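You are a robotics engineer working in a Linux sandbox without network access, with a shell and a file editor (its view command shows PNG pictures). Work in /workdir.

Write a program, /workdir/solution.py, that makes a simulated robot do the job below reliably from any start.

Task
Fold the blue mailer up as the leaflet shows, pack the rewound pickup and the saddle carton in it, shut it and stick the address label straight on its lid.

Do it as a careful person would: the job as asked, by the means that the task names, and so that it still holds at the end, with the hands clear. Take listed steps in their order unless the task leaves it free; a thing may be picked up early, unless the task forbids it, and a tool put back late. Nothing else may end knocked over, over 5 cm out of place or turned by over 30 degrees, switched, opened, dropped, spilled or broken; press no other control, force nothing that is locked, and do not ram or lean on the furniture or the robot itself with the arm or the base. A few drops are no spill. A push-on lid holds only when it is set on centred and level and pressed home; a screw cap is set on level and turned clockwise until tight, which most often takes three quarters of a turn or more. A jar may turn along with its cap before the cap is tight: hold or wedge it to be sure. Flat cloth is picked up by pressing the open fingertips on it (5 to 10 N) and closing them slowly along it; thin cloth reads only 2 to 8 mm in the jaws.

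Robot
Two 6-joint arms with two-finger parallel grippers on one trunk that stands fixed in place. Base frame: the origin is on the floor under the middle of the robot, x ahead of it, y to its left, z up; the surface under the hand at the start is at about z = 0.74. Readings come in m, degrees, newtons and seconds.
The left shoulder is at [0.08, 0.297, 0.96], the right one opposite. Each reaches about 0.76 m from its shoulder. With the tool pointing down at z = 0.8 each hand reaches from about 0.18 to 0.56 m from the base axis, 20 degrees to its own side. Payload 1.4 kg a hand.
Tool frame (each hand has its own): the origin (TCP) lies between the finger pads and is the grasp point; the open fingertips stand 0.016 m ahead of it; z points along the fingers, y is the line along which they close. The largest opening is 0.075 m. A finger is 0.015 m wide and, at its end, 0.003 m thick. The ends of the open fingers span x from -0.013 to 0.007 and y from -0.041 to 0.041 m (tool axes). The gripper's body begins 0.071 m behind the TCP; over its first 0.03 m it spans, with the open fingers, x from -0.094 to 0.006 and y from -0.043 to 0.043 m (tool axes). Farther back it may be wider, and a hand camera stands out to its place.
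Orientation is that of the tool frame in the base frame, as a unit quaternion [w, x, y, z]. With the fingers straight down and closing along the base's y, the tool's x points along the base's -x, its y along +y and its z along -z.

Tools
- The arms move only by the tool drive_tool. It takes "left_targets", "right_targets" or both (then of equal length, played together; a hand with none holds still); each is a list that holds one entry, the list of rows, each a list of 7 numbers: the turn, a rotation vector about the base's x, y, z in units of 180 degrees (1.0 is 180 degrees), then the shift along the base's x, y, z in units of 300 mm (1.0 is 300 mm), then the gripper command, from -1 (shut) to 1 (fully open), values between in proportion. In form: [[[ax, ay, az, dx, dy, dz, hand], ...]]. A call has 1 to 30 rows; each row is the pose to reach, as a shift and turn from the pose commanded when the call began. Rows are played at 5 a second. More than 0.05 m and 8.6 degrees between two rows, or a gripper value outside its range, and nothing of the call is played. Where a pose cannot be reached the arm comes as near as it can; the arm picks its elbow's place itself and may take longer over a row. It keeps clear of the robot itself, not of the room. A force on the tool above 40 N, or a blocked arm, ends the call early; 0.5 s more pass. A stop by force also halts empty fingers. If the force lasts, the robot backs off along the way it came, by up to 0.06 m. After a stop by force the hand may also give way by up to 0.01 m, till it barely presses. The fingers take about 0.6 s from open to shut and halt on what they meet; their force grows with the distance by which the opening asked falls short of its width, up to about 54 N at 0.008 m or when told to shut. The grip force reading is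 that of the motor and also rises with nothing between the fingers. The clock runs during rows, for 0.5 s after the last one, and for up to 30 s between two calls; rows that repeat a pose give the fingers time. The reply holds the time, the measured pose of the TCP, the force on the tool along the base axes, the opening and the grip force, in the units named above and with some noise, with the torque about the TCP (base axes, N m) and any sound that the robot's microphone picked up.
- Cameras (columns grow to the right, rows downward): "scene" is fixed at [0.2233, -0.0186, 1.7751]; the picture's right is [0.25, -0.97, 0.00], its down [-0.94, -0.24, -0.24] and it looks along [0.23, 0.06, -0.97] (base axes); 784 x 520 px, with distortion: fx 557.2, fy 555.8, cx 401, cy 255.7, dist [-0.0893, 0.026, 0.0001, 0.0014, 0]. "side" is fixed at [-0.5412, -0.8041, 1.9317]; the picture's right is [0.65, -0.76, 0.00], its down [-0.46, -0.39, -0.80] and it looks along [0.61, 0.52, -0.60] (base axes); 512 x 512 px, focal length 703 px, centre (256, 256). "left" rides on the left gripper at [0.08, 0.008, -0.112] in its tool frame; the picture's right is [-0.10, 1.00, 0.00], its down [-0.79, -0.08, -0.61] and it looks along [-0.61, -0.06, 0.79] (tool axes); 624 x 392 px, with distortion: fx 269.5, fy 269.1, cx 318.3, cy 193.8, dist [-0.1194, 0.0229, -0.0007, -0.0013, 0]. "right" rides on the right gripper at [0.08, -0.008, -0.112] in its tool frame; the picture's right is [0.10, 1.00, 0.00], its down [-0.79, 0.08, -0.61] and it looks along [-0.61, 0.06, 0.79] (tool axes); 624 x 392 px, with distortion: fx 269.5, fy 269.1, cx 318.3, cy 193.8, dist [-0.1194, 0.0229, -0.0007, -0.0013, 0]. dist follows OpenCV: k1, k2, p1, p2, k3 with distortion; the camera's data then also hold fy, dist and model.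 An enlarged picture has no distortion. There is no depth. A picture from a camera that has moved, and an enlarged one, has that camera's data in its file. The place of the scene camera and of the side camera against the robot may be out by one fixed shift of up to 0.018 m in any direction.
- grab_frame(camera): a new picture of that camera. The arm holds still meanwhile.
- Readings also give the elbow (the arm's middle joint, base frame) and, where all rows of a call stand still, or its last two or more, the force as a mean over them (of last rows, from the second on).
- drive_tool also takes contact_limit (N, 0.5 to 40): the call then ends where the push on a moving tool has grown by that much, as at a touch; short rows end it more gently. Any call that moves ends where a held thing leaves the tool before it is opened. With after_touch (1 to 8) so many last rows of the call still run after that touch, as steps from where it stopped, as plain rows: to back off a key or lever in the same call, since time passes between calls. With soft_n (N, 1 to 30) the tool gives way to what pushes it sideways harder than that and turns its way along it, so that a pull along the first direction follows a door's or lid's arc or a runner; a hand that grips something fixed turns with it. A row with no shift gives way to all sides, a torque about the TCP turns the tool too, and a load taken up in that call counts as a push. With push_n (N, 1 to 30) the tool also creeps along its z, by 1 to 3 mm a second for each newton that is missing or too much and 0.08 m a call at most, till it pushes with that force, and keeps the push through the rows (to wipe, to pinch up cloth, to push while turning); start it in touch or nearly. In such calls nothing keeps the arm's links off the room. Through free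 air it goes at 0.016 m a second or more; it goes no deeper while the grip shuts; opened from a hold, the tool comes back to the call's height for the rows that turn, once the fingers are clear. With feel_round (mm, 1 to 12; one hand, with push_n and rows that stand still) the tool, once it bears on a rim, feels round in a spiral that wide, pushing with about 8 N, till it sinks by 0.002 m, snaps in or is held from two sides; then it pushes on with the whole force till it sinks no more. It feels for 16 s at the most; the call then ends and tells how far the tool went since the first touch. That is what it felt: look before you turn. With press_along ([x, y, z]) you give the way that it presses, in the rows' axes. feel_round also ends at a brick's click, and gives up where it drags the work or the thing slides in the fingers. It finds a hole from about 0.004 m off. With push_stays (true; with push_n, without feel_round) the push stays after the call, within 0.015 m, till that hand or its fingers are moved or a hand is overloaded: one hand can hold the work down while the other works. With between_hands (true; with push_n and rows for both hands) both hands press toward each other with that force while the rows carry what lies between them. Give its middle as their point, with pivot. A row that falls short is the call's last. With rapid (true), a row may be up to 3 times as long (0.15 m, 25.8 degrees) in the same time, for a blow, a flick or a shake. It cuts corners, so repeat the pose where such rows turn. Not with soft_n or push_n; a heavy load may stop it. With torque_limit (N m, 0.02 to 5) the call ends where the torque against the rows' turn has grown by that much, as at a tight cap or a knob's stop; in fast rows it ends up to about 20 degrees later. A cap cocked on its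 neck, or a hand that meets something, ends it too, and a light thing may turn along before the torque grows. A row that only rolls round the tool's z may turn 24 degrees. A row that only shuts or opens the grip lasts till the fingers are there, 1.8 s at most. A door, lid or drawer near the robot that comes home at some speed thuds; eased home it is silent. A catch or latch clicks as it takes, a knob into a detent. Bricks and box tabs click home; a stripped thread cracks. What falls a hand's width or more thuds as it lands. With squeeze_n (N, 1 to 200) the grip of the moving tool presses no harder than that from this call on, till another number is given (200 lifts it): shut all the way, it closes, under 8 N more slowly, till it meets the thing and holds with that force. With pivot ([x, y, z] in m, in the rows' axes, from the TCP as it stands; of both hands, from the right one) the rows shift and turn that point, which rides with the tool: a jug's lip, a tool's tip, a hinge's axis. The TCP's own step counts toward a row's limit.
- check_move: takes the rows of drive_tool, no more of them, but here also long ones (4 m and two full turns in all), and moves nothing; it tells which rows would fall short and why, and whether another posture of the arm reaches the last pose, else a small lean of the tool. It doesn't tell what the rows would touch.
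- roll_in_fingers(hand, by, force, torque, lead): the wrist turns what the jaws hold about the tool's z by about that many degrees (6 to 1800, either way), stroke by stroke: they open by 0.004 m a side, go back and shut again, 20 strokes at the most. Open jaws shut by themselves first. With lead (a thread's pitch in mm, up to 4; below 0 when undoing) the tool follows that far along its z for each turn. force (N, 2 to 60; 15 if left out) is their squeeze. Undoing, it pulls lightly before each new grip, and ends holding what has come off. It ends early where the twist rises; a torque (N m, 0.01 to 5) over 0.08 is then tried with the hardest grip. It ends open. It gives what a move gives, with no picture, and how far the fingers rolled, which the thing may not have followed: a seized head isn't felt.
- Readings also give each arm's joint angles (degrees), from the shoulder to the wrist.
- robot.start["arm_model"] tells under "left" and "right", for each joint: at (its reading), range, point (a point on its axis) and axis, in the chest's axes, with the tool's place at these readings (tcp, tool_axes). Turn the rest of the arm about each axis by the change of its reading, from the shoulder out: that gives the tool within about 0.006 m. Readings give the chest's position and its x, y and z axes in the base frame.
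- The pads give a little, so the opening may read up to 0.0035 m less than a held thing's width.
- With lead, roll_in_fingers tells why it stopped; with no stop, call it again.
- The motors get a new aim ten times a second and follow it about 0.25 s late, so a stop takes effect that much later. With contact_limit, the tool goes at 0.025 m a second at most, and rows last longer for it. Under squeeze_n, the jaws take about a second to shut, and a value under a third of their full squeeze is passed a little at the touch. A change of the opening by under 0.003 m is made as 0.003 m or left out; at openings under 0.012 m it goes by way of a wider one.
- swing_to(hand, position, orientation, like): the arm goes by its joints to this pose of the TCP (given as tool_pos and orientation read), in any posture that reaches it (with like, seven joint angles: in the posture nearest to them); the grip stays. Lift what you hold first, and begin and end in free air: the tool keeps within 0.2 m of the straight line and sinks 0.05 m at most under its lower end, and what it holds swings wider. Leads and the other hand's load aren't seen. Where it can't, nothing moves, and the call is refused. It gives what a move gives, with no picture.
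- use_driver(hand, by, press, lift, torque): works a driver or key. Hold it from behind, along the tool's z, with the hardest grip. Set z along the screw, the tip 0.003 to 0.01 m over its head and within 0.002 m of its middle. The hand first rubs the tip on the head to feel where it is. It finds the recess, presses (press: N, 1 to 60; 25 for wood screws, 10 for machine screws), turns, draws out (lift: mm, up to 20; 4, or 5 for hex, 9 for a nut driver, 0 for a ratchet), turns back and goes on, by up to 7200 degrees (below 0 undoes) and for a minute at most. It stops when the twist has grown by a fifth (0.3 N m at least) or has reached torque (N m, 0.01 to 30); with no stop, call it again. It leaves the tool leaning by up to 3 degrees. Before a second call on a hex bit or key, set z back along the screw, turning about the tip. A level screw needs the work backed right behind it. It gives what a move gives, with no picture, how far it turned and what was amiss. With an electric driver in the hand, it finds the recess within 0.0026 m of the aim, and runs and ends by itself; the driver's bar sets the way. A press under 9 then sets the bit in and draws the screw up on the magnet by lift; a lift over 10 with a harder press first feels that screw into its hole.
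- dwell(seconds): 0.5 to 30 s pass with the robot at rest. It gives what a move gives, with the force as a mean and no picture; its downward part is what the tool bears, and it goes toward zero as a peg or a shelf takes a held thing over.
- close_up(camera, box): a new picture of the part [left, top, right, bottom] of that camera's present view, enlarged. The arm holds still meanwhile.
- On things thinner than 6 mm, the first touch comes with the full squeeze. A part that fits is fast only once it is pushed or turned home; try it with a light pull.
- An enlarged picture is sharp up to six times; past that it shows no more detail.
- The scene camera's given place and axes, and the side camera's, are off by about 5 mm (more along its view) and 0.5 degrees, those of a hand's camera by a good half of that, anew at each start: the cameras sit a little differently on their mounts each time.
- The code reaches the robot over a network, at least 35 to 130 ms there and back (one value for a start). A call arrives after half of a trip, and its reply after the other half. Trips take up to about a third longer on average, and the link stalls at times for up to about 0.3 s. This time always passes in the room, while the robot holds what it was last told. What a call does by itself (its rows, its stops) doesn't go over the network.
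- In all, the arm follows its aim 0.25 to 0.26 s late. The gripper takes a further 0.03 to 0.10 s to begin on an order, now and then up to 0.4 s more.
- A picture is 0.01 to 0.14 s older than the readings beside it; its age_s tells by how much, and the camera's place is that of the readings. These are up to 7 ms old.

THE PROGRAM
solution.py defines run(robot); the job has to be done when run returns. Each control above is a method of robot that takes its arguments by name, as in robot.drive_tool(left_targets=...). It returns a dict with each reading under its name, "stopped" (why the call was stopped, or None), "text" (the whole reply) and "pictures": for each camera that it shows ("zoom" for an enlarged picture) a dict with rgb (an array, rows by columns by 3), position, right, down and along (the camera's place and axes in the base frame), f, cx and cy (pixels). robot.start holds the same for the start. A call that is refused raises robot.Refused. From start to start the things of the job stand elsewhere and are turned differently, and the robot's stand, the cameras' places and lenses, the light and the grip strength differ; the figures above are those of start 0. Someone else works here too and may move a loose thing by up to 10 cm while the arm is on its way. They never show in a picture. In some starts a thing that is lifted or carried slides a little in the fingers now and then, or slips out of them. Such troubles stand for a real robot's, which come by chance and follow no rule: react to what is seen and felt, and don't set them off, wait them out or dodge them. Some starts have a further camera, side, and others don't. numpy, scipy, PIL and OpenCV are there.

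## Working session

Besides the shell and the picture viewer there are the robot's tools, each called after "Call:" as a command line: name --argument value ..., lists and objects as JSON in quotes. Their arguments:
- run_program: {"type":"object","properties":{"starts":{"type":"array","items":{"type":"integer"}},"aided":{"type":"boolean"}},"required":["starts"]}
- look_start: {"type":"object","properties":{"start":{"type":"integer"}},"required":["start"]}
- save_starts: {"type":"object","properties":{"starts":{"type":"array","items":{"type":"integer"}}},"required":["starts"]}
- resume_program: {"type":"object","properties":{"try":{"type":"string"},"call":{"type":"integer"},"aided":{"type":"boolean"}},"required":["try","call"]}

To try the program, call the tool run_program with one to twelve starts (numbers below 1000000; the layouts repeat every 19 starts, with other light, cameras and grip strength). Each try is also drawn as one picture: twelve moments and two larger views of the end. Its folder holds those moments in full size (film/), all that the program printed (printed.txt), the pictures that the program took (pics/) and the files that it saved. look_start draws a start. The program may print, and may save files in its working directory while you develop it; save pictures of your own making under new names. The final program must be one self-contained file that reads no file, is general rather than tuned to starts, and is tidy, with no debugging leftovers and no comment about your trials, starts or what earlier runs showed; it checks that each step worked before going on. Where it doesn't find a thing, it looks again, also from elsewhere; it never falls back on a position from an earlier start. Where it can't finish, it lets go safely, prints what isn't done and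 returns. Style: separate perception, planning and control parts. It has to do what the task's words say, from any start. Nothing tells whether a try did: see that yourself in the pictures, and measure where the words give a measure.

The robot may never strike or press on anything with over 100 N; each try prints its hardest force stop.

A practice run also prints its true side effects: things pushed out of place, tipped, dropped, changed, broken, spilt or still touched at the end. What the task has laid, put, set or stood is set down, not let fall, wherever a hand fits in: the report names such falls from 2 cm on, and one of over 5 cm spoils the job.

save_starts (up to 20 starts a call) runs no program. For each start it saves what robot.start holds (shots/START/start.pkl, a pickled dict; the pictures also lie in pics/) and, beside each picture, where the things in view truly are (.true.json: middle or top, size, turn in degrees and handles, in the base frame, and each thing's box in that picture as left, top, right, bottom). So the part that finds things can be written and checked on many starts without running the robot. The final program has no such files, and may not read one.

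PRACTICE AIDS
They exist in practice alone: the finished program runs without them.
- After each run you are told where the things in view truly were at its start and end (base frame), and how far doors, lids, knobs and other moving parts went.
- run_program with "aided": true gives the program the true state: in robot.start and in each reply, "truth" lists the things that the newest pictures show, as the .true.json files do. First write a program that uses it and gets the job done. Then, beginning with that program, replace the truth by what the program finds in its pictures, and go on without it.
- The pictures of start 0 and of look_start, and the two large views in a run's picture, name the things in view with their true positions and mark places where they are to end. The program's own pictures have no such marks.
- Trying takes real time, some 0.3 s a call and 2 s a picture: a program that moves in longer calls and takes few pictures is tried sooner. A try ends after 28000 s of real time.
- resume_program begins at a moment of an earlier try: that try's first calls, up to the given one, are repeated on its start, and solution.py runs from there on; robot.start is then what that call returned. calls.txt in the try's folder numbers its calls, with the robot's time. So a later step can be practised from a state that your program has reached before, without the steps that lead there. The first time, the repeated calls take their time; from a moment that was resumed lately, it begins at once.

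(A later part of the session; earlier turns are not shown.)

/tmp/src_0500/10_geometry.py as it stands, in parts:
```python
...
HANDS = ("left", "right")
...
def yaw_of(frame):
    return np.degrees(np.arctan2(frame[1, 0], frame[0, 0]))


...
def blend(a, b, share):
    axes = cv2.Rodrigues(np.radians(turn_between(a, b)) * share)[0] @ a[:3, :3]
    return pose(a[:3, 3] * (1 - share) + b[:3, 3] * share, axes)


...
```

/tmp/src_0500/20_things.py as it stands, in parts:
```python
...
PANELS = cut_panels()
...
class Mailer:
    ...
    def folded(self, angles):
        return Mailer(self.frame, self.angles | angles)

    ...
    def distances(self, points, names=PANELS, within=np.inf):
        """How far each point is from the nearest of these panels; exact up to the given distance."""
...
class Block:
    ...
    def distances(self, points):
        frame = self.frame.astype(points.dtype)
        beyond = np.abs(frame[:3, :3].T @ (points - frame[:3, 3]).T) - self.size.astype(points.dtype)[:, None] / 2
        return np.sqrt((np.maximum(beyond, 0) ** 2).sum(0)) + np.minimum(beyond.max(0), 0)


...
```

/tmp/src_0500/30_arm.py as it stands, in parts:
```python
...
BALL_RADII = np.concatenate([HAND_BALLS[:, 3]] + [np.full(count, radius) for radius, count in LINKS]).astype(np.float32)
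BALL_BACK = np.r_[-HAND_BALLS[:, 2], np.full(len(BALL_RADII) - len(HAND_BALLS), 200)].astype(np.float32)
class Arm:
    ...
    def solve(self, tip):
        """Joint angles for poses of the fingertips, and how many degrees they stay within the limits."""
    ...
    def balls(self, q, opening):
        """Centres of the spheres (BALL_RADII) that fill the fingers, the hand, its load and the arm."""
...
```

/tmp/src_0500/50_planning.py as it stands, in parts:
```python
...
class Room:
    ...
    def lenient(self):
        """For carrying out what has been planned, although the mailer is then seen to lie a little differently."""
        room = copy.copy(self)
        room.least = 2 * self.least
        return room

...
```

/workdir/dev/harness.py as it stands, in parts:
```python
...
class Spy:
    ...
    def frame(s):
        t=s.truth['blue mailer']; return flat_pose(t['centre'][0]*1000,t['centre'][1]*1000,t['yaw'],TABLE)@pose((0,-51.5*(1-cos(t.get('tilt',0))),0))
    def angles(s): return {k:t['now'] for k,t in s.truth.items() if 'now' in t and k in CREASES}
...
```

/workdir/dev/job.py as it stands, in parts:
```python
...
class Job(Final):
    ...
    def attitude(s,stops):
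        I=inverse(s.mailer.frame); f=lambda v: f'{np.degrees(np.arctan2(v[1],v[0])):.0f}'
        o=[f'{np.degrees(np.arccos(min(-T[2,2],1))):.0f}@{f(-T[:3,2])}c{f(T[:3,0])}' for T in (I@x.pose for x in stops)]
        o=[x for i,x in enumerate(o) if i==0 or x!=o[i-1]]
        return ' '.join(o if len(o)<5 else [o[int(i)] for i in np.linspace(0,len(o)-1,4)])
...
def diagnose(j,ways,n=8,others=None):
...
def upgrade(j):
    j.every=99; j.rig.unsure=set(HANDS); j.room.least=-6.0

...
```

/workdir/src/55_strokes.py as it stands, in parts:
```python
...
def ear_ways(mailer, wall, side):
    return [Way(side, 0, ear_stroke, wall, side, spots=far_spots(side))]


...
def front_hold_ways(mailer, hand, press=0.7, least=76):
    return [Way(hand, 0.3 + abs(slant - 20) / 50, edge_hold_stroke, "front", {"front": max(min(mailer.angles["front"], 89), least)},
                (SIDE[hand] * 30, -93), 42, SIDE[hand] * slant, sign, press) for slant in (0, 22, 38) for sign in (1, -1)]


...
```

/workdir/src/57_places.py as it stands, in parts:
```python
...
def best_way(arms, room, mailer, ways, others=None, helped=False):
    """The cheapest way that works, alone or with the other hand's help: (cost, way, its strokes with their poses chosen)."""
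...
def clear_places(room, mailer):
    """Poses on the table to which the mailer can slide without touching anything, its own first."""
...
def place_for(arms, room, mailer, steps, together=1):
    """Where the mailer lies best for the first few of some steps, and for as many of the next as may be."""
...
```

```bash
cd /workdir; sed -n '14,70p' runs/105*/printed.txt | cut -c1-200
```

```text
cost inf
l ['left', -1] 13 10=turn
WAY left strokes[] (348,-67,-91)->(400,-60,-90) 22@-178c180 22@-177c-180 22@-176c-179
[213] seen l d[-2,-1,1]y-0 front=85 back=71 lo=50 lt=52!35 li=3!21
[214] 4/4 88.4/70.9/0 l[-30,-51,45] e[0,1,2] F[-2,-1,1] o2.4 M[3,1]y-0t0 li=21/3 lt=35/52
[215] 3/3 87.4/70.9/0 l[-34,4,45] e[2,4,2] F[0,-2,1] o2.4 M[5,4]y-1t0 li=21/3 lt=35/52
[216] 4/4 84.3/71.0/0 l[-46,-56,78] e[0,0,-3] F[2,2,0] o43.7 M[4,4]y-1t0 li=21/3 lt=35/52 front=84/85
[217] seen l d[3,6,0]y0 front=85 back=71 lo=48 lt=54!35 li=3!21
CK 217 217
WAY right lid_hold_stroke['right',-52,-1,71,88] (406,-63,-90) 52@3c175 52@1c178
[219] seen r d[0,-3,1]y-0 front=86 back=71 lo=47 lt=54!35 li=3!21
[220] 4/4 84.0/83.4/2 r[60,58,101] e[1,-1,-3] F[0,2,-2] o2.2 M[0,-2]y-0t1 li=21/3 lt=35/54 back=83/86
[221] 2/2 84.0/85.4/2 r[61,54,99] e[2,-1,-6] F[0,3,3] o2.2 M[1,-3]y-0t0 li=21/3 lt=35/54
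WAY left roll_stroke['left',-1] (403,-63,-90) 62@-157c-73 61@-145c-64 49@-122c-66 40@-90c-90
[223] seen l d[6,0,-2]y-0 front=83 back=86 lo=47 lt=53!35 li=3!21
[224] 2/2 84.0/85.4/2 l[-126,-1,66] e[-1,-1,0] F[-1,-1,1] o21.7 M[-2,-1]y0t0 li=21/3 lt=35/53
[225] 1/9 84.0/85.4/2 l[-98,-2,69] e[-1,-2,0] F[-1,1,0] o30.7 M[-2,-1]y0t0 li=21/3 lt=35/55 lo=73/68
[226] 2/9 83.9/85.4/2 l[-78,-1,57] e[-4,-1,-3] F[-3,1,1] o37.9 M[-2,-1]y0t0 li=24/3 lt=44/68 lo=90/84
[227] 3/9 83.9/85.4/2 l[-76,-1,52] e[-3,-1,-2] F[-2,-1,1] o38.2 M[-1,-1]y0t0 li=30/3 lt=56/80 lo=90/90
[228] 4/9 83.9/85.4/2 l[-68,-2,46] e[-2,-2,-5] F[-3,-1,3] o45.0 M[-1,-1]y0t0 li=35/3 lt=67/90 lo=90/90
[229] 5/9 83.9/85.2/2 l[-64,-3,41] e[-2,-3,-3] F[0,3,2] o46.5 M[-1,-2]y1t0 li=37/14 lt=79/90 lo=90/90
[230] 6/9 84.0/85.2/2 l[-65,-3,32] e[-2,-3,-2] F[-1,-1,3] o42.4 M[-1,-2]y1t0 li=41/32 lt=92/90 lo=90/90
[231] 7/9 84.3/85.1/2 l[-73,-1,27] e[-4,-1,-3] F[2,1,1] o31.3 M[0,-2]y1t0 li=56/55 lt=93/90 lo=90/90
  !![232] stopped in row 3 (left hand): the held thing left the tool; the commanded pose is now the measured one ['stopped in row 3 (left hand): the held thing left the tool; the commanded pose is now
[234] 8/9 84.5/85.3/3 l[-76,-2,27] e[-2,-2,-1] F[1,0,1] o19.2 M[0,-2]y1t0 li=82/75 lt=83/90 lo=90/90
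  !![235] stopped in row 2 (left hand): the held thing left the tool; the commanded pose is now the measured one ['stopped in row 2 (left hand): the held thing left the tool; the commanded pose is now
[237] 9/9 84.3/85.1/3 l[-82,0,28] e[-2,0,0] F[-1,-2,-1] o9.2 M[0,-1]y0t0 li=110/90 lt=70/90 lo=90/90
[238] latch 84.3/85.1/3 l[-82,0,28] e[-2,0,0] F[1,1,0] o8.4 M[0,-1]y0t0 li=111/90 lt=69/90
[239] latch 84.2/85.1/3 l[-80,0,28] e[0,0,0] F[0,1,0] o15.1 M[0,-1]y0t0 li=101/90 lt=70/90
[240] latch 84.2/85.1/3 l[-82,0,28] e[-2,0,0] F[-1,-1,0] o9.0 M[0,-1]y0t0 li=111/90 lt=69/90
[241] latch 84.2/85.1/3 l[-82,-2,26] e[-2,-2,2] F[1,0,12] o9.0 M[0,-1]y0t0 li=111/90 lt=69/90
  !![242] None ['heard: click']
[242] latch 87.8/86.5/1 l[-82,-2,24] e[-3,-2,2] F[0,-1,17] o9.2 M[0,-1]y0t0 li=100/90 lt=80/90
[243] latch 88.2/87.7/1 l[-81,-1,26] e[-2,-1,-3] F[4,5,-2] o14.5 M[0,-1]y0t1 li=100/90 lt=79/90
[244] 2/2 88.2/87.8/1 l[-81,-1,84] e[-1,-1,-4] F[0,-1,-1] o40.4 M[0,-1]y0t1 
[245] seen l d[-2,-1,2]y-0 front=89 back=87
CK 245 245
cost inf
r ['right', 1] 13 0=feeder:-31b74 1=feeder:-39b104 2=feeder:-10b104
WAY left strokes[] (401,-68,-90)->(400,80,-90) 22@-177c179 22@-177c180
[251] seen l d[0,-1,-3]y0 front=89 back=87
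[252] 4/4 88.5/88.1/1 l[-30,-51,44] e[0,1,1] F[0,0,0] o2.5 M[1,2]y-1t0 
[253] 4/4 88.7/88.2/1 l[-179,-53,43] e[-2,0,-1] F[1,1,0] o2.5 M[2,-1]y-1t0 
[254] 4/4 88.7/88.2/1 l[-47,-55,79] e[-1,-2,-3] F[0,-1,0] o44.5 M[2,-1]y-1t0 
[255] seen l d[-1,0,-1]y0 front=89 back=87
CK 255 255
WAY left edge_hold_stroke['front',(-30,-93),42,-22,1,12] (400,81,-90) 22@175c-179
[257] seen l d[0,0,0]y-0 front=90 back=88
[258] 4/4 90.4/88.4/1 l[-30,-50,44] e[0,0,2] F[-1,-2,0] o2.5 M[1,2]y1t0 
[259] 1/1 90.8/88.4/1 l[-31,-50,43] e[-1,0,0] F[-1,-1,12] o2.4 M[1,2]y1t0 
WAY right stand_stroke['right',1] (400,81,-90) 61@-35c-116 60@-23c-107 64@-34c-117 64@-34c-117
[261] seen r d[-2,0,1]y-0 front=92 back=87
[263] 2/2 90.5/88.4/1 r[190,3,19] e[1,3,2] F[1,1,1] o0.0 M[2,-2]y-0t7 ro=1/18
[266] 8/8 91.3/88.4/1 r[36,-6,53] e[2,-6,-5] F[0,-2,3] o0.0 M[0,0]y1t0 ro=90/92 rt=92/90 ri=10/2
[268] 3/3 91.3/88.4/1 r[132,0,93] e[-2,0,0] F[-1,1,-2] o0.0 M[0,0]y1t0 ro=51/50 rt=52/42
[269] seen r d[1,0,1]y-0 front=92 back=87 ro=48 rt=52
CK 269 269
```

```bash
cd /workdir; awk '/===== fold_flaps/{p=1} p' runs/099_start29/log.txt | cut -c1-190 | head -90
```

```text
===== fold_flaps
cost inf
l [10] 14 0.6
WAY left strokes[] (404,42,-58)->(380,40,-70) 22@-178c180 22@177c174 22@171c168
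[305] seen l d[0,-3,1]y-1 
[306] 4/4 l[-31,-52,43] e[-1,0,0] F[1,0,1] o2.4 M[-1,1]y1t0 
[307] 3/3 l[-51,-65,43] e[0,0,0] F[3,1,2] o2.4 M[0,2]y2t0 
[308] 4/4 l[-45,-53,79] e[1,-1,-2] F[2,2,-1] o44.0 M[0,2]y1t0 
[309] seen l d[0,3,0]y2 
CK 309 309
WAY right edge_hold_stroke['lid',0,(59,155),70,-52,-1,5] (383,41,-68) 52@-1c-179
[311] seen r d[0,2,0]y-1 
[312] 4/4 r[60,49,104] e[1,-1,0] F[0,-2,-1] o2.2 M[0,-1]y1t0 
[313] 1/1 r[61,49,103] e[2,-1,-2] F[1,3,5] o2.2 M[0,-1]y1t0 
WAY left tuck_stroke[10] (384,42,-69) 12@180c-68
[315] seen l d[2,-2,0]y-0 
[316] 2/2 l[9,56,196] e[-1,1,-3] F[3,3,2] o0.0 M[-1,0]y1t0 
[340] push 4.1N H[-1,-3,0]r[1,0,1]o2.2 l[6,12,141] e[-4,4,1] F[-1,-3,4] o0.0 M[0,-1]y2t0 tuck=114/120
[343] 4/4 l[10,17,192] e[0,0,1] F[2,1,1] o0.0 M[0,0]y2t0 tuck=67/67
[344] seen l d[-2,-2,0]y0 tuck=66
CK 344 344
cost 2.5
WAY right edge_hold_stroke['front',89,(30,-93),42,22,-1,12] (382,41,-69) 22@-2c0
[349] seen r d[-1,1,-1]y-0 
[350] 4/4 r[31,-52,45] e[1,0,3] F[0,2,1] o2.4 M[1,1]y0t0 
[351] 1/1 r[31,-54,44] e[1,-1,1] F[1,2,14] o2.4 M[1,1]y0t0 
WAY left wing_stroke['left'] (383,42,-70) 24@150c-46 24@180c-48 36@-170c-50 36@-170c-50
[353] seen l d[4,-4,1]y-0 
[354] 2/2 l[-111,57,103] e[-2,0,-2] F[0,2,0] o0.0 M[-2,3]y0t0 
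[370] push 0.0N H[-1,-5,0]r[-1,0,0]o2.4 l[-44,46,115] e[-2,18,9] F[-6,0,2] o0.0 M[-1,1]y0t1 lid=14/-5 lw=23/155
[373] 4/4 l[-86,30,112] e[7,17,8] F[2,5,0] o0.0 M[-3,-2]y2t3 lid=10/0 lw=13/88
[374] seen l d[-2,-8,0]y2 lid=13 lw=16
CK 374 374
cost inf
l ['left'] 13 2.0
Trying again to fold the left wing: no place for the mailer where the card can be reached.
[381] seen s d[-3,9,-1]y-1 lid=20 lw=15
cost inf
l ['left'] 13 2.2
Trying again to fold the left wing: no place for the mailer where the card can be reached.
[383] seen s d[0,0,0]y0 lid=20 lw=15
cost inf
l ['left'] 13 2.3
Trying again to fold the left wing: no place for the mailer where the card can be reached.
[385] seen s d[0,0,0]y0 lid=20 lw=15
cost inf
l ['left'] 13 2.2
Trying again to fold the left wing: no place for the mailer where the card can be reached.
[387] seen s d[0,0,0]y-0 lid=20 lw=14
  File "solution.py", line 2572, in fold_flaps
    self.fold(f"{side} wing", 80, (functools.partial(wing_ways, side=side),), 4)
    ~~~~~~~~~^^^^^^^^^^^^^^^^^^^^^^^^^^^^^^^^^^^^^^^^^^^^^^^^^^^^^^^^^^^^^^^^^^^
  File "solution.py", line 2515, in fold
    self.achieve(f"fold the {name}", lambda: self.mailer.angles[name] > least, step, 5)
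    ~~~~~~~~~~~~^^^^^^^^^^^^^^^^^^^^^^^^^^^^^^^^^^^^^^^^^^^^^^^^^^^^^^^^^^^^^^^^^^^^^^^
  File "solution.py", line 2402, in achieve
    raise Trouble(f"could not {aim}")
<run_path>.Trouble: could not fold the left wing

CK fail 387
```

```bash
cd /workdir; awk '/===== fold_ears/{p=1} /===== roll_sides/{p=0} p' runs/099_start37/log.txt | cut -c1-190 | head -60
```

```text
===== fold_ears
cost 2.0
[127] seen r d[0,0,-1]y-0 front=83 back=78 lbe=6
[128] pin 12@-45c1  r[48,-4,1] e[3,-4,-3] F[-1,1,22] o0.0 M[0,0]y0t0 
WAY left ear_stroke['back','left'] (372,18,-102) 36@170c-73 36@-170c-70 48@-150c-50 48@-150c-50
[130] seen l d[0,-1,-3]y-0 front=83 back=79 lbe=6
[131] 2/2 l[-119,58,14] e[-1,0,-4] F[-1,4,-1] o0.0 M[0,1]y0t0 
[132] 7/7 l[-55,27,6] e[-5,-4,-9] F[-1,1,-3] o0.0 M[0,1]y0t0 lbe=133/152 back=73/84
[134] 4/4 l[-101,17,22] e[0,-2,-3] F[0,0,-2] o0.0 M[0,1]y0t0 lbe=76/88 back=67/79
[135] seen l d[-1,-1,2]y0 front=82 back=64 lbe=85!76
CK 135 135
cost 1.1
WAY left ear_stroke['front','left'] (370,19,-102) 36@-170c-50
[137] seen l d[6,-2,2]y-0 front=81 back=63 lbe=85
[138] 2/2 l[-118,-65,19] e[-1,0,2] F[0,-1,1] o0.0 M[-3,2]y0t0 lbe=76/85
[139] 7/7 l[-55,-34,10] e[-4,-5,-5] F[-1,2,-1] o0.0 M[-3,2]y0t0 lbe=76/85 front=76/84 lfe=162/152
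[141] 4/4 l[-101,-20,21] e[0,-2,-3] F[1,0,-2] o0.0 M[-3,2]y0t0 lbe=76/85 front=76/81 lfe=94/88
[142] seen l d[-4,2,-2]y-0 front=76 back=65 lfe=92 lbe=86!76
CK 142 142
cost inf
r ['back', 'right'] 13 1=rbe:-9b60
WAY left strokes[] (370,17,-102)->(380,60,-100) 26@-150c175 26@-149c175 26@-148c176
[146] seen l d[-2,2,1]y0 front=76 back=66 lfe=94 lbe=78
[147] 4/4 l[-31,-62,43] e[-1,-1,1] F[-1,-1,0] o2.4 M[2,-1]y-0t0 
[148] 2/2 l[-71,-60,42] e[-1,2,0] F[2,3,0] o2.4 M[3,1]y0t0 
[149] 4/4 l[-47,-72,76] e[-1,-1,-3] F[1,0,-1] o44.5 M[3,1]y0t0 
[150] seen l d[1,2,-1]y0 front=76 back=66 lfe=94 lbe=77
CK 150 150
[152] seen l d[1,-1,0]y0 front=76 back=66 lfe=94 lbe=77
[153] pin 24@-90c-138  l[-49,-7,2] e[-4,-7,-3] F[1,0,22] o0.0 M[0,0]y-0t0 
WAY right ear_stroke['back','right'] (381,58,-100) 36@50c-109 24@-0c-111 48@-30c-130 36@-50c-136
[155] seen r d[1,1,0]y0 front=76 back=67 lfe=94 lbe=78
[156] 2/2 r[119,65,9] e[2,-1,-6] F[-2,4,-2] o0.0 M[0,0]y-0t0 
[157] 7/7 r[56,29,8] e[7,-3,-7] F[4,-1,3] o0.0 M[0,0]y-0t0 rbe=142/152 rw=24/2 back=76/84
[159] 4/4 r[101,26,30] e[-1,1,-2] F[-1,0,-1] o0.0 M[0,0]y-0t0 rbe=79/88 rw=24/2 back=66/67
[160] seen r d[2,0,1]y-0 front=76 back=65 lfe=94 lbe=78 rbe=88?12!79 rw=2!24
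CK 160 160
[165] seen s d[-2,0,0]y-0 front=76 back=67 lfe=96 lbe=77 rbe=75 rw=20
cost 1.8
[167] seen l d[0,0,-1]y-0 front=78 back=65 lfe=96 lbe=77 rbe=75!79 rw=20
[168] pin 0@-180c-180  l[-47,-3,0] e[-2,-3,-3] F[0,-1,21] o0.0 M[0,0]y0t0 
WAY right ear_stroke['front','right'] (382,57,-100) 36@-10c-130
[170] seen r d[-1,1,0]y0 front=76 back=66 lfe=95 lbe=77 rbe=75 rw=23
[171] 2/2 r[117,-68,14] e[0,-2,-2] F[1,-1,0] o0.0 M[1,-1]y-0t0 
[172] 7/7 r[57,-33,10] e[6,-5,-5] F[2,-1,1] o0.0 M[1,-1]y-0t0 rfe=151/152 front=78/84
[174] 4/4 r[101,-20,25] e[-1,1,-2] F[-2,1,-1] o0.0 M[1,-1]y-0t0 rfe=88/88 front=78/76
[175] seen r d[0,-1,0]y-0 front=74!78 back=66 lfe=95 lbe=77 rfe=84 rbe=75!79 rw=22
CK 175 175
CK fold_ears 175
```

```bash
cd /workdir; awk '/===== roll_sides/{p=1} p' runs/099_start37/log.txt | cut -c1-190 | grep -n -i -E "WAY|Trying|click|rw=|Trouble" | head -70 | cut -c1-170; cat > /tmp/t2.py <<'EOF'
import sys; sys.path.insert(0,'/workdir/dev'); from off import *
j=job('099_start29/ck_fail.pkl'); upgrade(j); arms=j.rig.arms
print({k:round(v) for k,v in j.mailer.angles.items()}, j.mailer.frame[:2,3], yaw_of(j.mailer.frame))
diagnose(j,front_hold_ways(j.mailer,'right',12),6)
print(len(clear_places(j.room,j.mailer)))
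print(place_for(arms,j.room,j.mailer,[functools.partial(wing_ways,side='left')]))
EOF
python3 /tmp/t2.py; for s in 24 33; do awk '/===== fold_flaps/{p=1} /===== shut/{p=0} p' runs/099_start$s/log.txt | grep -E "wing_str|push|seen|WAY" | cut -c1-170 | tail -16; done
```

```text
3:WAY left pry_stroke['leftinner',(-204.3,-22),51,0,-1] (383,58,-100) 7@-180c-90
4:[179] seen r d[1,-2,-1]y0 front=80 back=67 rw=22
6:[182] seen l d[0,-2,-2]y-0 front=78 back=66 rw=22
11:[191] seen l d[-1,-1,1]y-0 front=79 back=67 li=9?9!1 rw=22
13:WAY left pry_stroke['leftinner',(-204.3,-22),51,0,-1] (379,58,-100) 7@180c-90
14:[194] seen l d[0,0,-1]y-0 front=79 back=67 li=6?6!1 rw=22
17:Trying again to fold the left outer: the fingers missed the card.
18:[204] seen s d[24,6,3]y1 front=79 back=67 li=5!0 rw=25
20:WAY left pry_stroke['leftinner',(-204.3,-22),51,0,-1] (380,34,-99) 7@-180c-90
21:[206] seen r d[1,0,-1]y0 front=80 back=67 li=5 rw=22
23:[209] seen l d[0,-3,-2]y-1 front=79 back=65 li=4 rw=22
27:[217] seen l d[-1,1,1]y0 front=78 back=64 li=17?9 rw=22
29:[220] seen r d[2,4,2]y-0 front=77 back=66 li=16?7 rw=23
31:WAY left stand_stroke['left',-1] (381,32,-99) 57@-168c-82 59@-168c-81 61@-168c-81
32:[223] seen l d[2,-5,-4]y0 front=79 back=64 li=18!14 rw=23
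36:[228] seen l d[-3,-1,2]y-0 front=76!69 back=60 lo=52 lt=5?8 li=17?8 rw=23
40:WAY right strokes[] (375,34,-99)->(440,40,-70) 26@-30c5 26@-23c13 26@-16c20 26@-1c35
41:[232] seen r d[0,4,3]y-0 front=71 back=62 lo=53 lt=5?7 li=17?8 rw=21
45:[236] seen r d[2,7,-1]y-1 front=73 back=65 lo=53 lt=4?7 li=17?7 rw=20!24
47:WAY right brace_stroke['right',42,-15] (447,40,-71) 42@-15c165
48:[238] seen r d[0,0,-1]y0 front=76 back=66 lo=54 lt=4?7 li=17?7 rw=25
51:WAY left roll_stroke['left',-1] (447,40,-71) 61@-168c-81 62@-157c-73 49@-122c-66 40@-90c-90
52:[242] seen l d[0,-1,-2]y1 front=86 back=80 lo=52 li=15 rw=23
56:  !![260] None ['heard: click']
58:[263] seen l d[-2,2,3]y0 front=87 back=83 rw=24
62:WAY left strokes[] (448,42,-70)->(400,160,-80) 22@-174c179 22@-176c176 22@-179c174 22@176c168
63:[269] seen l d[0,-1,-3]y-0 front=89 back=87 rw=24
67:[273] seen l d[-2,-1,-3]y0 front=89 back=88 rw=24
69:WAY right pry_stroke['rightinner',(204.3,22),51,0,1] (398,162,-80) 7@0c-90
70:[275] seen l d[1,-2,1]y-1 front=90 back=88 rw=24
72:[278] seen r d[0,1,-2]y1 front=90 back=88 rw=26
76:[289] seen r d[2,2,1]y-0 front=90 back=88 rt=4?8 ri=19?8!14 rw=25
78:[292] seen l d[-3,-1,0]y-0 front=90 back=86 rt=4?8 ri=19?8!14 rw=25
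80:WAY right stand_stroke['right',1] (397,163,-80) 56@0c-90 58@0c-90 61@-12c-99 64@-34c-117
81:[295] seen r d[2,2,0]y-1 front=88 back=87 ri=20!14 rw=25
85:[300] seen r d[-7,7,1]y0 OFF[5,-5]y1 front=89 back=86 ro=46!51 ri=5?8!-2 rw=28
88:WAY left edge_hold_stroke['front',89,(-30,-93),42,-38,1,10] (405,169,-80) 38@-179c179
89:[303] seen l d[3,-6,-4]y1 front=90 back=87 lw=4 ro=47!51 ri=6?7!-2 rw=29
92:WAY right roll_stroke['right',1] (400,165,-79) 64@-34c-117 61@-48c-123 49@-58c-114 40@-90c-90
93:[308] seen r d[-4,2,4]y-0 front=90 back=86 ro=45 ri=3!-2 rw=31
95:[311] 10/10 r[79,21,68] e[-1,21,40] F[-2,0,8] o9.9 M[-15,13]y6t0 ro=90/90 rt=17/90 rw=144/31 ri=14/90
96:[336] 2/2 r[96,5,81] e[17,5,-7] F[3,0,-2] o39.8 M[-12,12]y4t3 ro=89/54 rt=16/42 rw=140/31 ri=8/66
97:[337] seen r d[-12,6,1]y4 front=89 back=85 ro=87 rt=47?8!16 ri=70?8!8 rw=31!140
100:WAY left edge_hold_stroke['front',89,(-30,-93),42,-38,1,10] (406,182,-75) 38@-179c179
101:[340] seen l d[-42,12,-2]y-13 front=89 back=85 ro=90!69 rt=56!13 ri=78?7!4 rw=31!89
102:Trying again to latch the right wall: the mailer has moved.
103:[346] seen s d[-19,-3,2]y-3 front=89 back=87 ro=50 rt=60 ri=79 rw=31
106:WAY right strokes[] (403,244,-91)->(400,160,-80) 38@-1c1 38@2c5 38@6c8 38@10c12
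107:[348] seen r d[-3,0,0]y-1 front=90 back=87 ro=41!51 rt=48!11 ri=67!2 rw=33!89
108:[349] 4/4 r[31,-51,45] e[1,1,2] F[3,-1,1] o2.4 M[3,2]y-1t1 ro=51/41 rt=11/48 rw=89/33 ri=2/67
109:[350] 4/4 r[125,-42,44] e[-3,2,2] F[-3,1,1] o2.4 M[-3,2]y-0t2 ro=51/41 rt=11/48 rw=89/33 ri=2/67
110:[351] 4/4 r[55,-51,74] e[-1,1,-2] F[-2,2,-1] o44.5 M[-3,1]y-0t0 ro=50/41 rt=11/48 rw=89/33 ri=2/67
111:[352] seen r d[-4,4,0]y-1 front=90 back=88 ro=40!50 rt=48!11 ri=67!2 rw=33!89
113:WAY left edge_hold_stroke['front',89,(-30,-93),42,-38,1,10] (403,164,-81) 38@-179c179
114:[354] seen l d[3,-4,-4]y1 front=91 back=87 lw=4 ro=36!50 rt=46!11 ri=65!2 rw=33!89
115:[355] 4/4 l[-30,-51,43] e[0,1,1] F[-1,0,2] o2.4 M[-1,2]y-1t1 ro=50/36 rt=11/46 rw=89/33 ri=2/65
116:[356] 1/1 l[-32,-51,42] e[-2,1,0] F[1,1,10] o2.4 M[-1,2]y-1t1 ro=50/36 rt=11/46 rw=89/33 ri=2/65
117:WAY right roll_stroke['right',1] (400,161,-80) 67@-44c-126 61@-48c-123 49@-58c-114 40@-90c-90
118:[358] UNSEEN r d[0,0,0]y0 front=89 back=87 lw=4 ro=36!7 rt=46!6 ri=65!-4 rw=33
119:[359] seen s d[-2,2,4]y-0 front=89 back=88 lw=4 ro=28!7 rt=45!6 ri=64!-4 rw=43
120:[360] 2/2 r[111,-2,41] e[2,-2,-3] F[0,0,0] o53.4 M[0,0]y-0t1 ro=11/28 rt=6/45 rw=89/43 ri=-3/64
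121:[362] 9/9 r[75,6,36] e[-4,6,7] F[-2,0,-2] o10.5 M[0,0]y-0t0 ro=20/90 rt=7/90 rw=86/43
122:[387] 2/2 r[81,-1,83] e[2,-1,-6] F[0,0,-1] o39.8 M[-2,0]y1t0 ro=20/54 rt=7/42 rw=81/43
123:[388] seen r d[0,-2,0]y2 front=90 back=87 lw=4 ro=19 rt=0?8!7 ri=12?8 rw=44!81
126:[392] seen l d[0,0,-2]y-0 front=91 back=86 lw=5!0 ro=19 ri=12?8 rw=44
128:WAY right stand_stroke['right',1] (400,163,-79) 58@-24c-107 60@-23c-107 62@-23c-107 67@-44c-126
129:[395] seen r d[-2,1,1]y-1 front=90 back=88 lw=5!0 ro=19 rt=0?7!7 ri=12?8!-2 rw=45
131:[397] 6/6 r[62,-6,72] e[-6,-6,0] F[0,1,1] o0.0 M[1,0]y0t0 ro=20/90 rw=81/45
133:[400] UNSEEN r d[0,0,0]y0 front=90 back=88 lw=5 ro=50?12!20 rt=10?12 ri=20?12!-2 rw=45
134:[401] seen s d[2,1,1]y1 front=89 back=87 lw=5 ro=15!20 rt=8?9 ri=17?10!-2 rw=45
{'base': 0, 'front': 90, 'back': 91, 'lid': 20, 'tuck': 66, 'left front ear': 90, 'left back ear': 90, 'left outer': 90, 'left top': 90, 'left inner': 90, 'left wing': 14, 'right front ear': 90, 'right back ear': 90, 'right outer': 90, 'right top': 90, 'right inner': 90, 'right wing': 2} [379.   41.4] -68.67049730191667
r ['front', (30, -93), 42, 22, 1, 12] 9 3=rt:-6b36 4=rt:-6b36 5=rt:-6b36
r ['front', (30, -93), 42, 38, 1, 12] 9 2=rt:-11b47 3=rt:-11b47 4=rt:-11b47 5=rt:-11b47 6=rt:-11b47
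r ['front', (30, -93), 42, 22, -1, 12] 9 0=tuck:-11b74 1=tuck:-14b74 2=tuck:-18b104 3=tuck:-18b104 4=tuck:-18b104 5=tuck:-18b104 6=tuck:-18b104
r ['front', (30, -93), 42, 38, -1, 12] 9 0=tuck:-10b60 1=tuck:-14b74 2=tuck:-17b104 3=tuck:-17b104 4=tuck:-17b104 5=tuck:-17b104 6=tuck:-17b104
r ['front', (30, -93), 42, 0, 1, 12] 9 0=tuck:-11b74 1=tuck:-9b104 2=tuck:-14b104 3=tuck:-14b104 4=tuck:-14b104 5=tuck:-14b104 6=tuck:-14b104
r ['front', (30, -93), 42, 0, -1, 12] 9 0=tuck:-11b74 1=tuck:-9b104 2=tuck:-14b104 3=tuck:-14b104 4=tuck:-14b104 5=tuck:-14b104 6=tuck:-14b104
1119
None
WAY left tuck_stroke[10] (398,-39,-89) 36@170c129 24@180c132
[306] seen l d[6,3,0]y-0 
[335] push 5.6N H[-1,-3,0]r[1,0,1]o2.3 l[5,19,144] e[-4,11,3] F[-1,-3,6] o0.0 M[-1,-1]y2t0 tuck=123/120
[339] seen l d[-4,-1,2]y1 tuck=72
WAY right edge_hold_stroke['front',89,(30,-93),42,0,-1,12] (400,-41,-89) 1@-90c0
[344] seen r d[2,3,-3]y-1 
WAY left wing_stroke['left'] (403,-43,-89) 36@170c-51 48@180c-56 60@-170c-61 60@-160c-57
[348] seen l d[4,0,3]y1 
[365] push 2.7N H[-2,-3,0]r[0,0,0]o2.6 l[-46,36,107] e[-3,5,2] F[-2,-4,3] o0.0 M[-1,0]y-0t0 lid=-5/-5 lw=149/155
[369] seen l d[-3,0,-4]y-0 lw=88
WAY left edge_hold_stroke['front',89,(-30,-93),42,0,1,12] (403,-43,-89) 1@-90c-180
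[373] seen l d[1,4,3]y1 
WAY right wing_stroke['right'] (406,-44,-88) 36@10c-107 48@-0c-105 60@-10c-106 60@-10c-106
[377] seen r d[-4,-5,0]y-1 
[394] push 2.2N H[2,-3,0]r[0,0,0]o2.3 r[45,33,107] e[3,3,1] F[2,-2,1] o0.0 M[2,2]y0t0 rw=141/155
[398] seen r d[1,-2,-2]y0 rw=82
WAY right tuck_stroke[-10] (403,76,-80) 24@-30c-155 12@-45c-157
[345] seen r d[1,6,3]y0 
[370] push 4.1N H[1,-3,0]r[1,0,-1]o2.4 r[-6,12,143] e[3,4,3] F[4,-8,3] o0.0 M[-1,-2]y-1t0 tuck=112/120
[374] seen r d[0,1,0]y-1 tuck=66
WAY right edge_hold_stroke['front',89,(30,-93),42,22,-1,12] (410,76,-81) 22@-2c0
[377] seen r d[-1,-5,-2]y-1 
WAY left wing_stroke['left'] (405,76,-82) 36@150c-21 36@170c-25 36@-170c-28 48@-165c-34
[381] seen l d[2,-5,-2]y-1 
[398] push 1.5N H[-1,-3,0]r[-1,0,0]o2.4 l[-44,33,106] e[-3,1,0] F[-1,-4,1] o0.0 M[-1,3]y1t0 lw=144/155
[402] seen l d[-2,3,0]y2 lw=84
WAY left edge_hold_stroke['front',89,(-30,-93),42,-22,1,12] (403,76,-81) 22@-178c180
[407] seen l d[0,2,0]y-0 
WAY right wing_stroke['right'] (405,77,-81) 36@10c-155 36@-10c-152 48@-15c-146
[411] seen r d[-1,6,2]y1 
[430] push 1.9N H[1,-3,0]r[-1,0,0]o2.4 r[44,34,108] e[2,3,3] F[2,-4,0] o0.0 M[0,-2]y0t0 rw=152/155
[434] seen r d[3,-1,-1]y-1 rw=89
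```

```bash
cd /workdir; cat > /tmp/t3.py <<'EOF'
import sys; sys.path.insert(0,'/workdir/dev'); from off import *
def trace(j,way,st,panel,walls=None):
    arm=j.rig.arms[way.hand]; st=sum(st,[]); out=[]
    for a,b in zip(st,st[1:]):
        row=[]
        for sh in (0,0.25,0.5,0.75):
            p=blend(a.pose,b.pose,sh); m=a.mailer.folded({k:a.mailer.angles[k]*(1-sh)+sh*b.mailer.angles[k] for k in PANELS})
            if walls: m=m.folded(walls)
            c=arm.balls(arm.solve(p)[0][None],a.opening*(1-sh)+b.opening*sh)[0]
            d=m.distances(c,[panel])-BALL_RADII; row.append((d.min(),BALL_BACK[d.argmin()]))
        out.append(f'{row[0][0]:.0f}|{min(row)[0]:.0f}b{min(row)[1]:.0f}')
    print('  ',*out)
if __name__=='__main__':
  for path in ('099_start37/ck_150.pkl','099_start24/ck_raise_walls.pkl','099_start25/ck_raise_walls.pkl','099_start21/ck_raise_walls.pkl'):
    j=job(path); upgrade(j)
    for side in HANDS:
        if j.mailer.angles[f'{side} back ear']>60: continue
        for back in (None,66):
            m=j.mailer if back is None else j.mailer.folded({'back':back})
            c,w,st=best_way(j.rig.arms,j.room.lenient(),m,ear_ways(m,'back',side))
            print(path,side,round(m.angles['back']),round(c,1))
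            if w: print('  ',j.attitude(sum(st,[]))); trace(j,w,st,f'{side} wing')
EOF
python3 /tmp/t3.py
```

```text
099_start37/ck_150.pkl right 66 1.8
   36@50c-109 24@-0c-111 48@-30c-130 36@-50c-136
   29|21b74 18|9b104 11|9b104 11|11b104 40|30b104 25|24b104 24|21b60 18|14b60 12|12b60 23|23b60 25|25b60 33|33b104
099_start37/ck_150.pkl right 66 1.8
   36@50c-109 24@-0c-111 48@-30c-130 36@-50c-136
   29|21b74 18|9b104 11|9b104 11|11b104 40|30b104 25|24b104 24|21b60 18|14b60 12|12b60 23|23b60 25|25b60 33|33b104
099_start24/ck_raise_walls.pkl left 80 1.2
   36@150c6 36@170c2 36@-170c-2 36@-150c-6
   32|26b138 24|20b138 19|19b138 32|28b104 25|21b104 22|22b104 29|23b104 22|17b104 15|15b104 25|25b104 34|34b104 40|40b104
099_start24/ck_raise_walls.pkl left 66 1.6
   36@150c28 36@150c6 36@170c2 36@-150c-6
   30|27b138 25|19b138 26|26b138 27|27b74 29|26b104 26|26b104 29|23b104 22|17b104 15|15b104 25|25b104 34|34b104 40|40b104
099_start24/ck_raise_walls.pkl right 80 1.4
   36@30c-132 36@-10c-130 48@-30c-130 48@-30c-130
   28|28b138 32|27b74 26|20b104 19|18b104 24|21b104 22|22b104 24|16b104 13|12b104 12|12b60 17|17b104 34|34b104 45|45b104
099_start24/ck_raise_walls.pkl right 66 1.5
   36@50c-136 36@10c-129 36@-30c-132 48@-30c-130
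   24|23b74 20|18b74 19|18b104 27|27b104 32|28b104 26|24b104 24|16b104 13|12b104 12|12b60 17|17b104 34|34b104 45|45b104
099_start25/ck_raise_walls.pkl left 75 1.9
   36@150c-21 36@-170c-28 36@-130c-26 36@-130c-26
   21|21b138 23|23b138 27|26b74 27|25b104 26|25b104 30|28b104 29|20b104 17|17b104 15|15b104 23|23b104 36|36b104 41|41b104
099_start25/ck_raise_walls.pkl left 66 2.2
   48@165c-78 36@-170c-50 36@-130c-26 36@-130c-26
   42|38b60 37|36b60 36|32b104 31|29b104 29|29b104 33|30b104 29|20b104 17|17b104 15|15b104 23|23b104 36|36b104 41|41b104
099_start25/ck_raise_walls.pkl right 75 7.0
   36@50c-44 48@-30c-99 48@-15c-110 36@-30c-114
   24|15b104 12|6b104 8|8b104 18|17b60 16|16b74 17|17b104 21|16b104 14|11b104 10|10b104 17|17b104 30|27b104 25|22b74
099_start25/ck_raise_walls.pkl right 66 11.6
   36@50c-63 36@-10c-92 24@-60c-157 24@-60c-157
   18|8b104 5|-0b104 1|1b104 7|7b60 17|17b60 22|13b104 11|11b104 27|22b74 20|20b74 30|18b104 18|18b104 22|22b104
099_start21/ck_raise_walls.pkl left 78 1.2
   36@150c28 36@170c28 36@-170c25 36@-150c-6
   31|29b74 29|28b74 28|20b138 21|21b138 36|27b104 22|22b104 29|23b104 22|16b104 15|15b104 25|25b104 33|33b104 40|40b104
099_start21/ck_raise_walls.pkl left 66 1.6
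   36@130c26 36@150c6 36@170c2 36@-150c-6
   20|19b74 18|14b138 26|26b138 27|27b74 29|26b104 26|26b104 29|23b104 22|16b104 15|15b104 25|25b104 33|33b104 40|40b104
099_start21/ck_raise_walls.pkl right 78 1.7
   48@-0c-105 36@10c-107 36@-30c-152 36@-30c-152
   43|30b74 24|20b104 20|16b104 16|16b104 26|26b104 35|25b104 23|15b104 13|13b104 14|14b104 17|17b104 30|30b104 37|37b104
099_start21/ck_raise_walls.pkl right 66 1.9
   60@-0c-90 60@10c-85 60@-20c-111 48@-30c-115
   52|49b60 48|45b60 44|36b60 33|26b60 24|24b60 31|25b104 23|17b104 15|12b104 10|10b60 17|17b60 18|18b60 29|29b60
```

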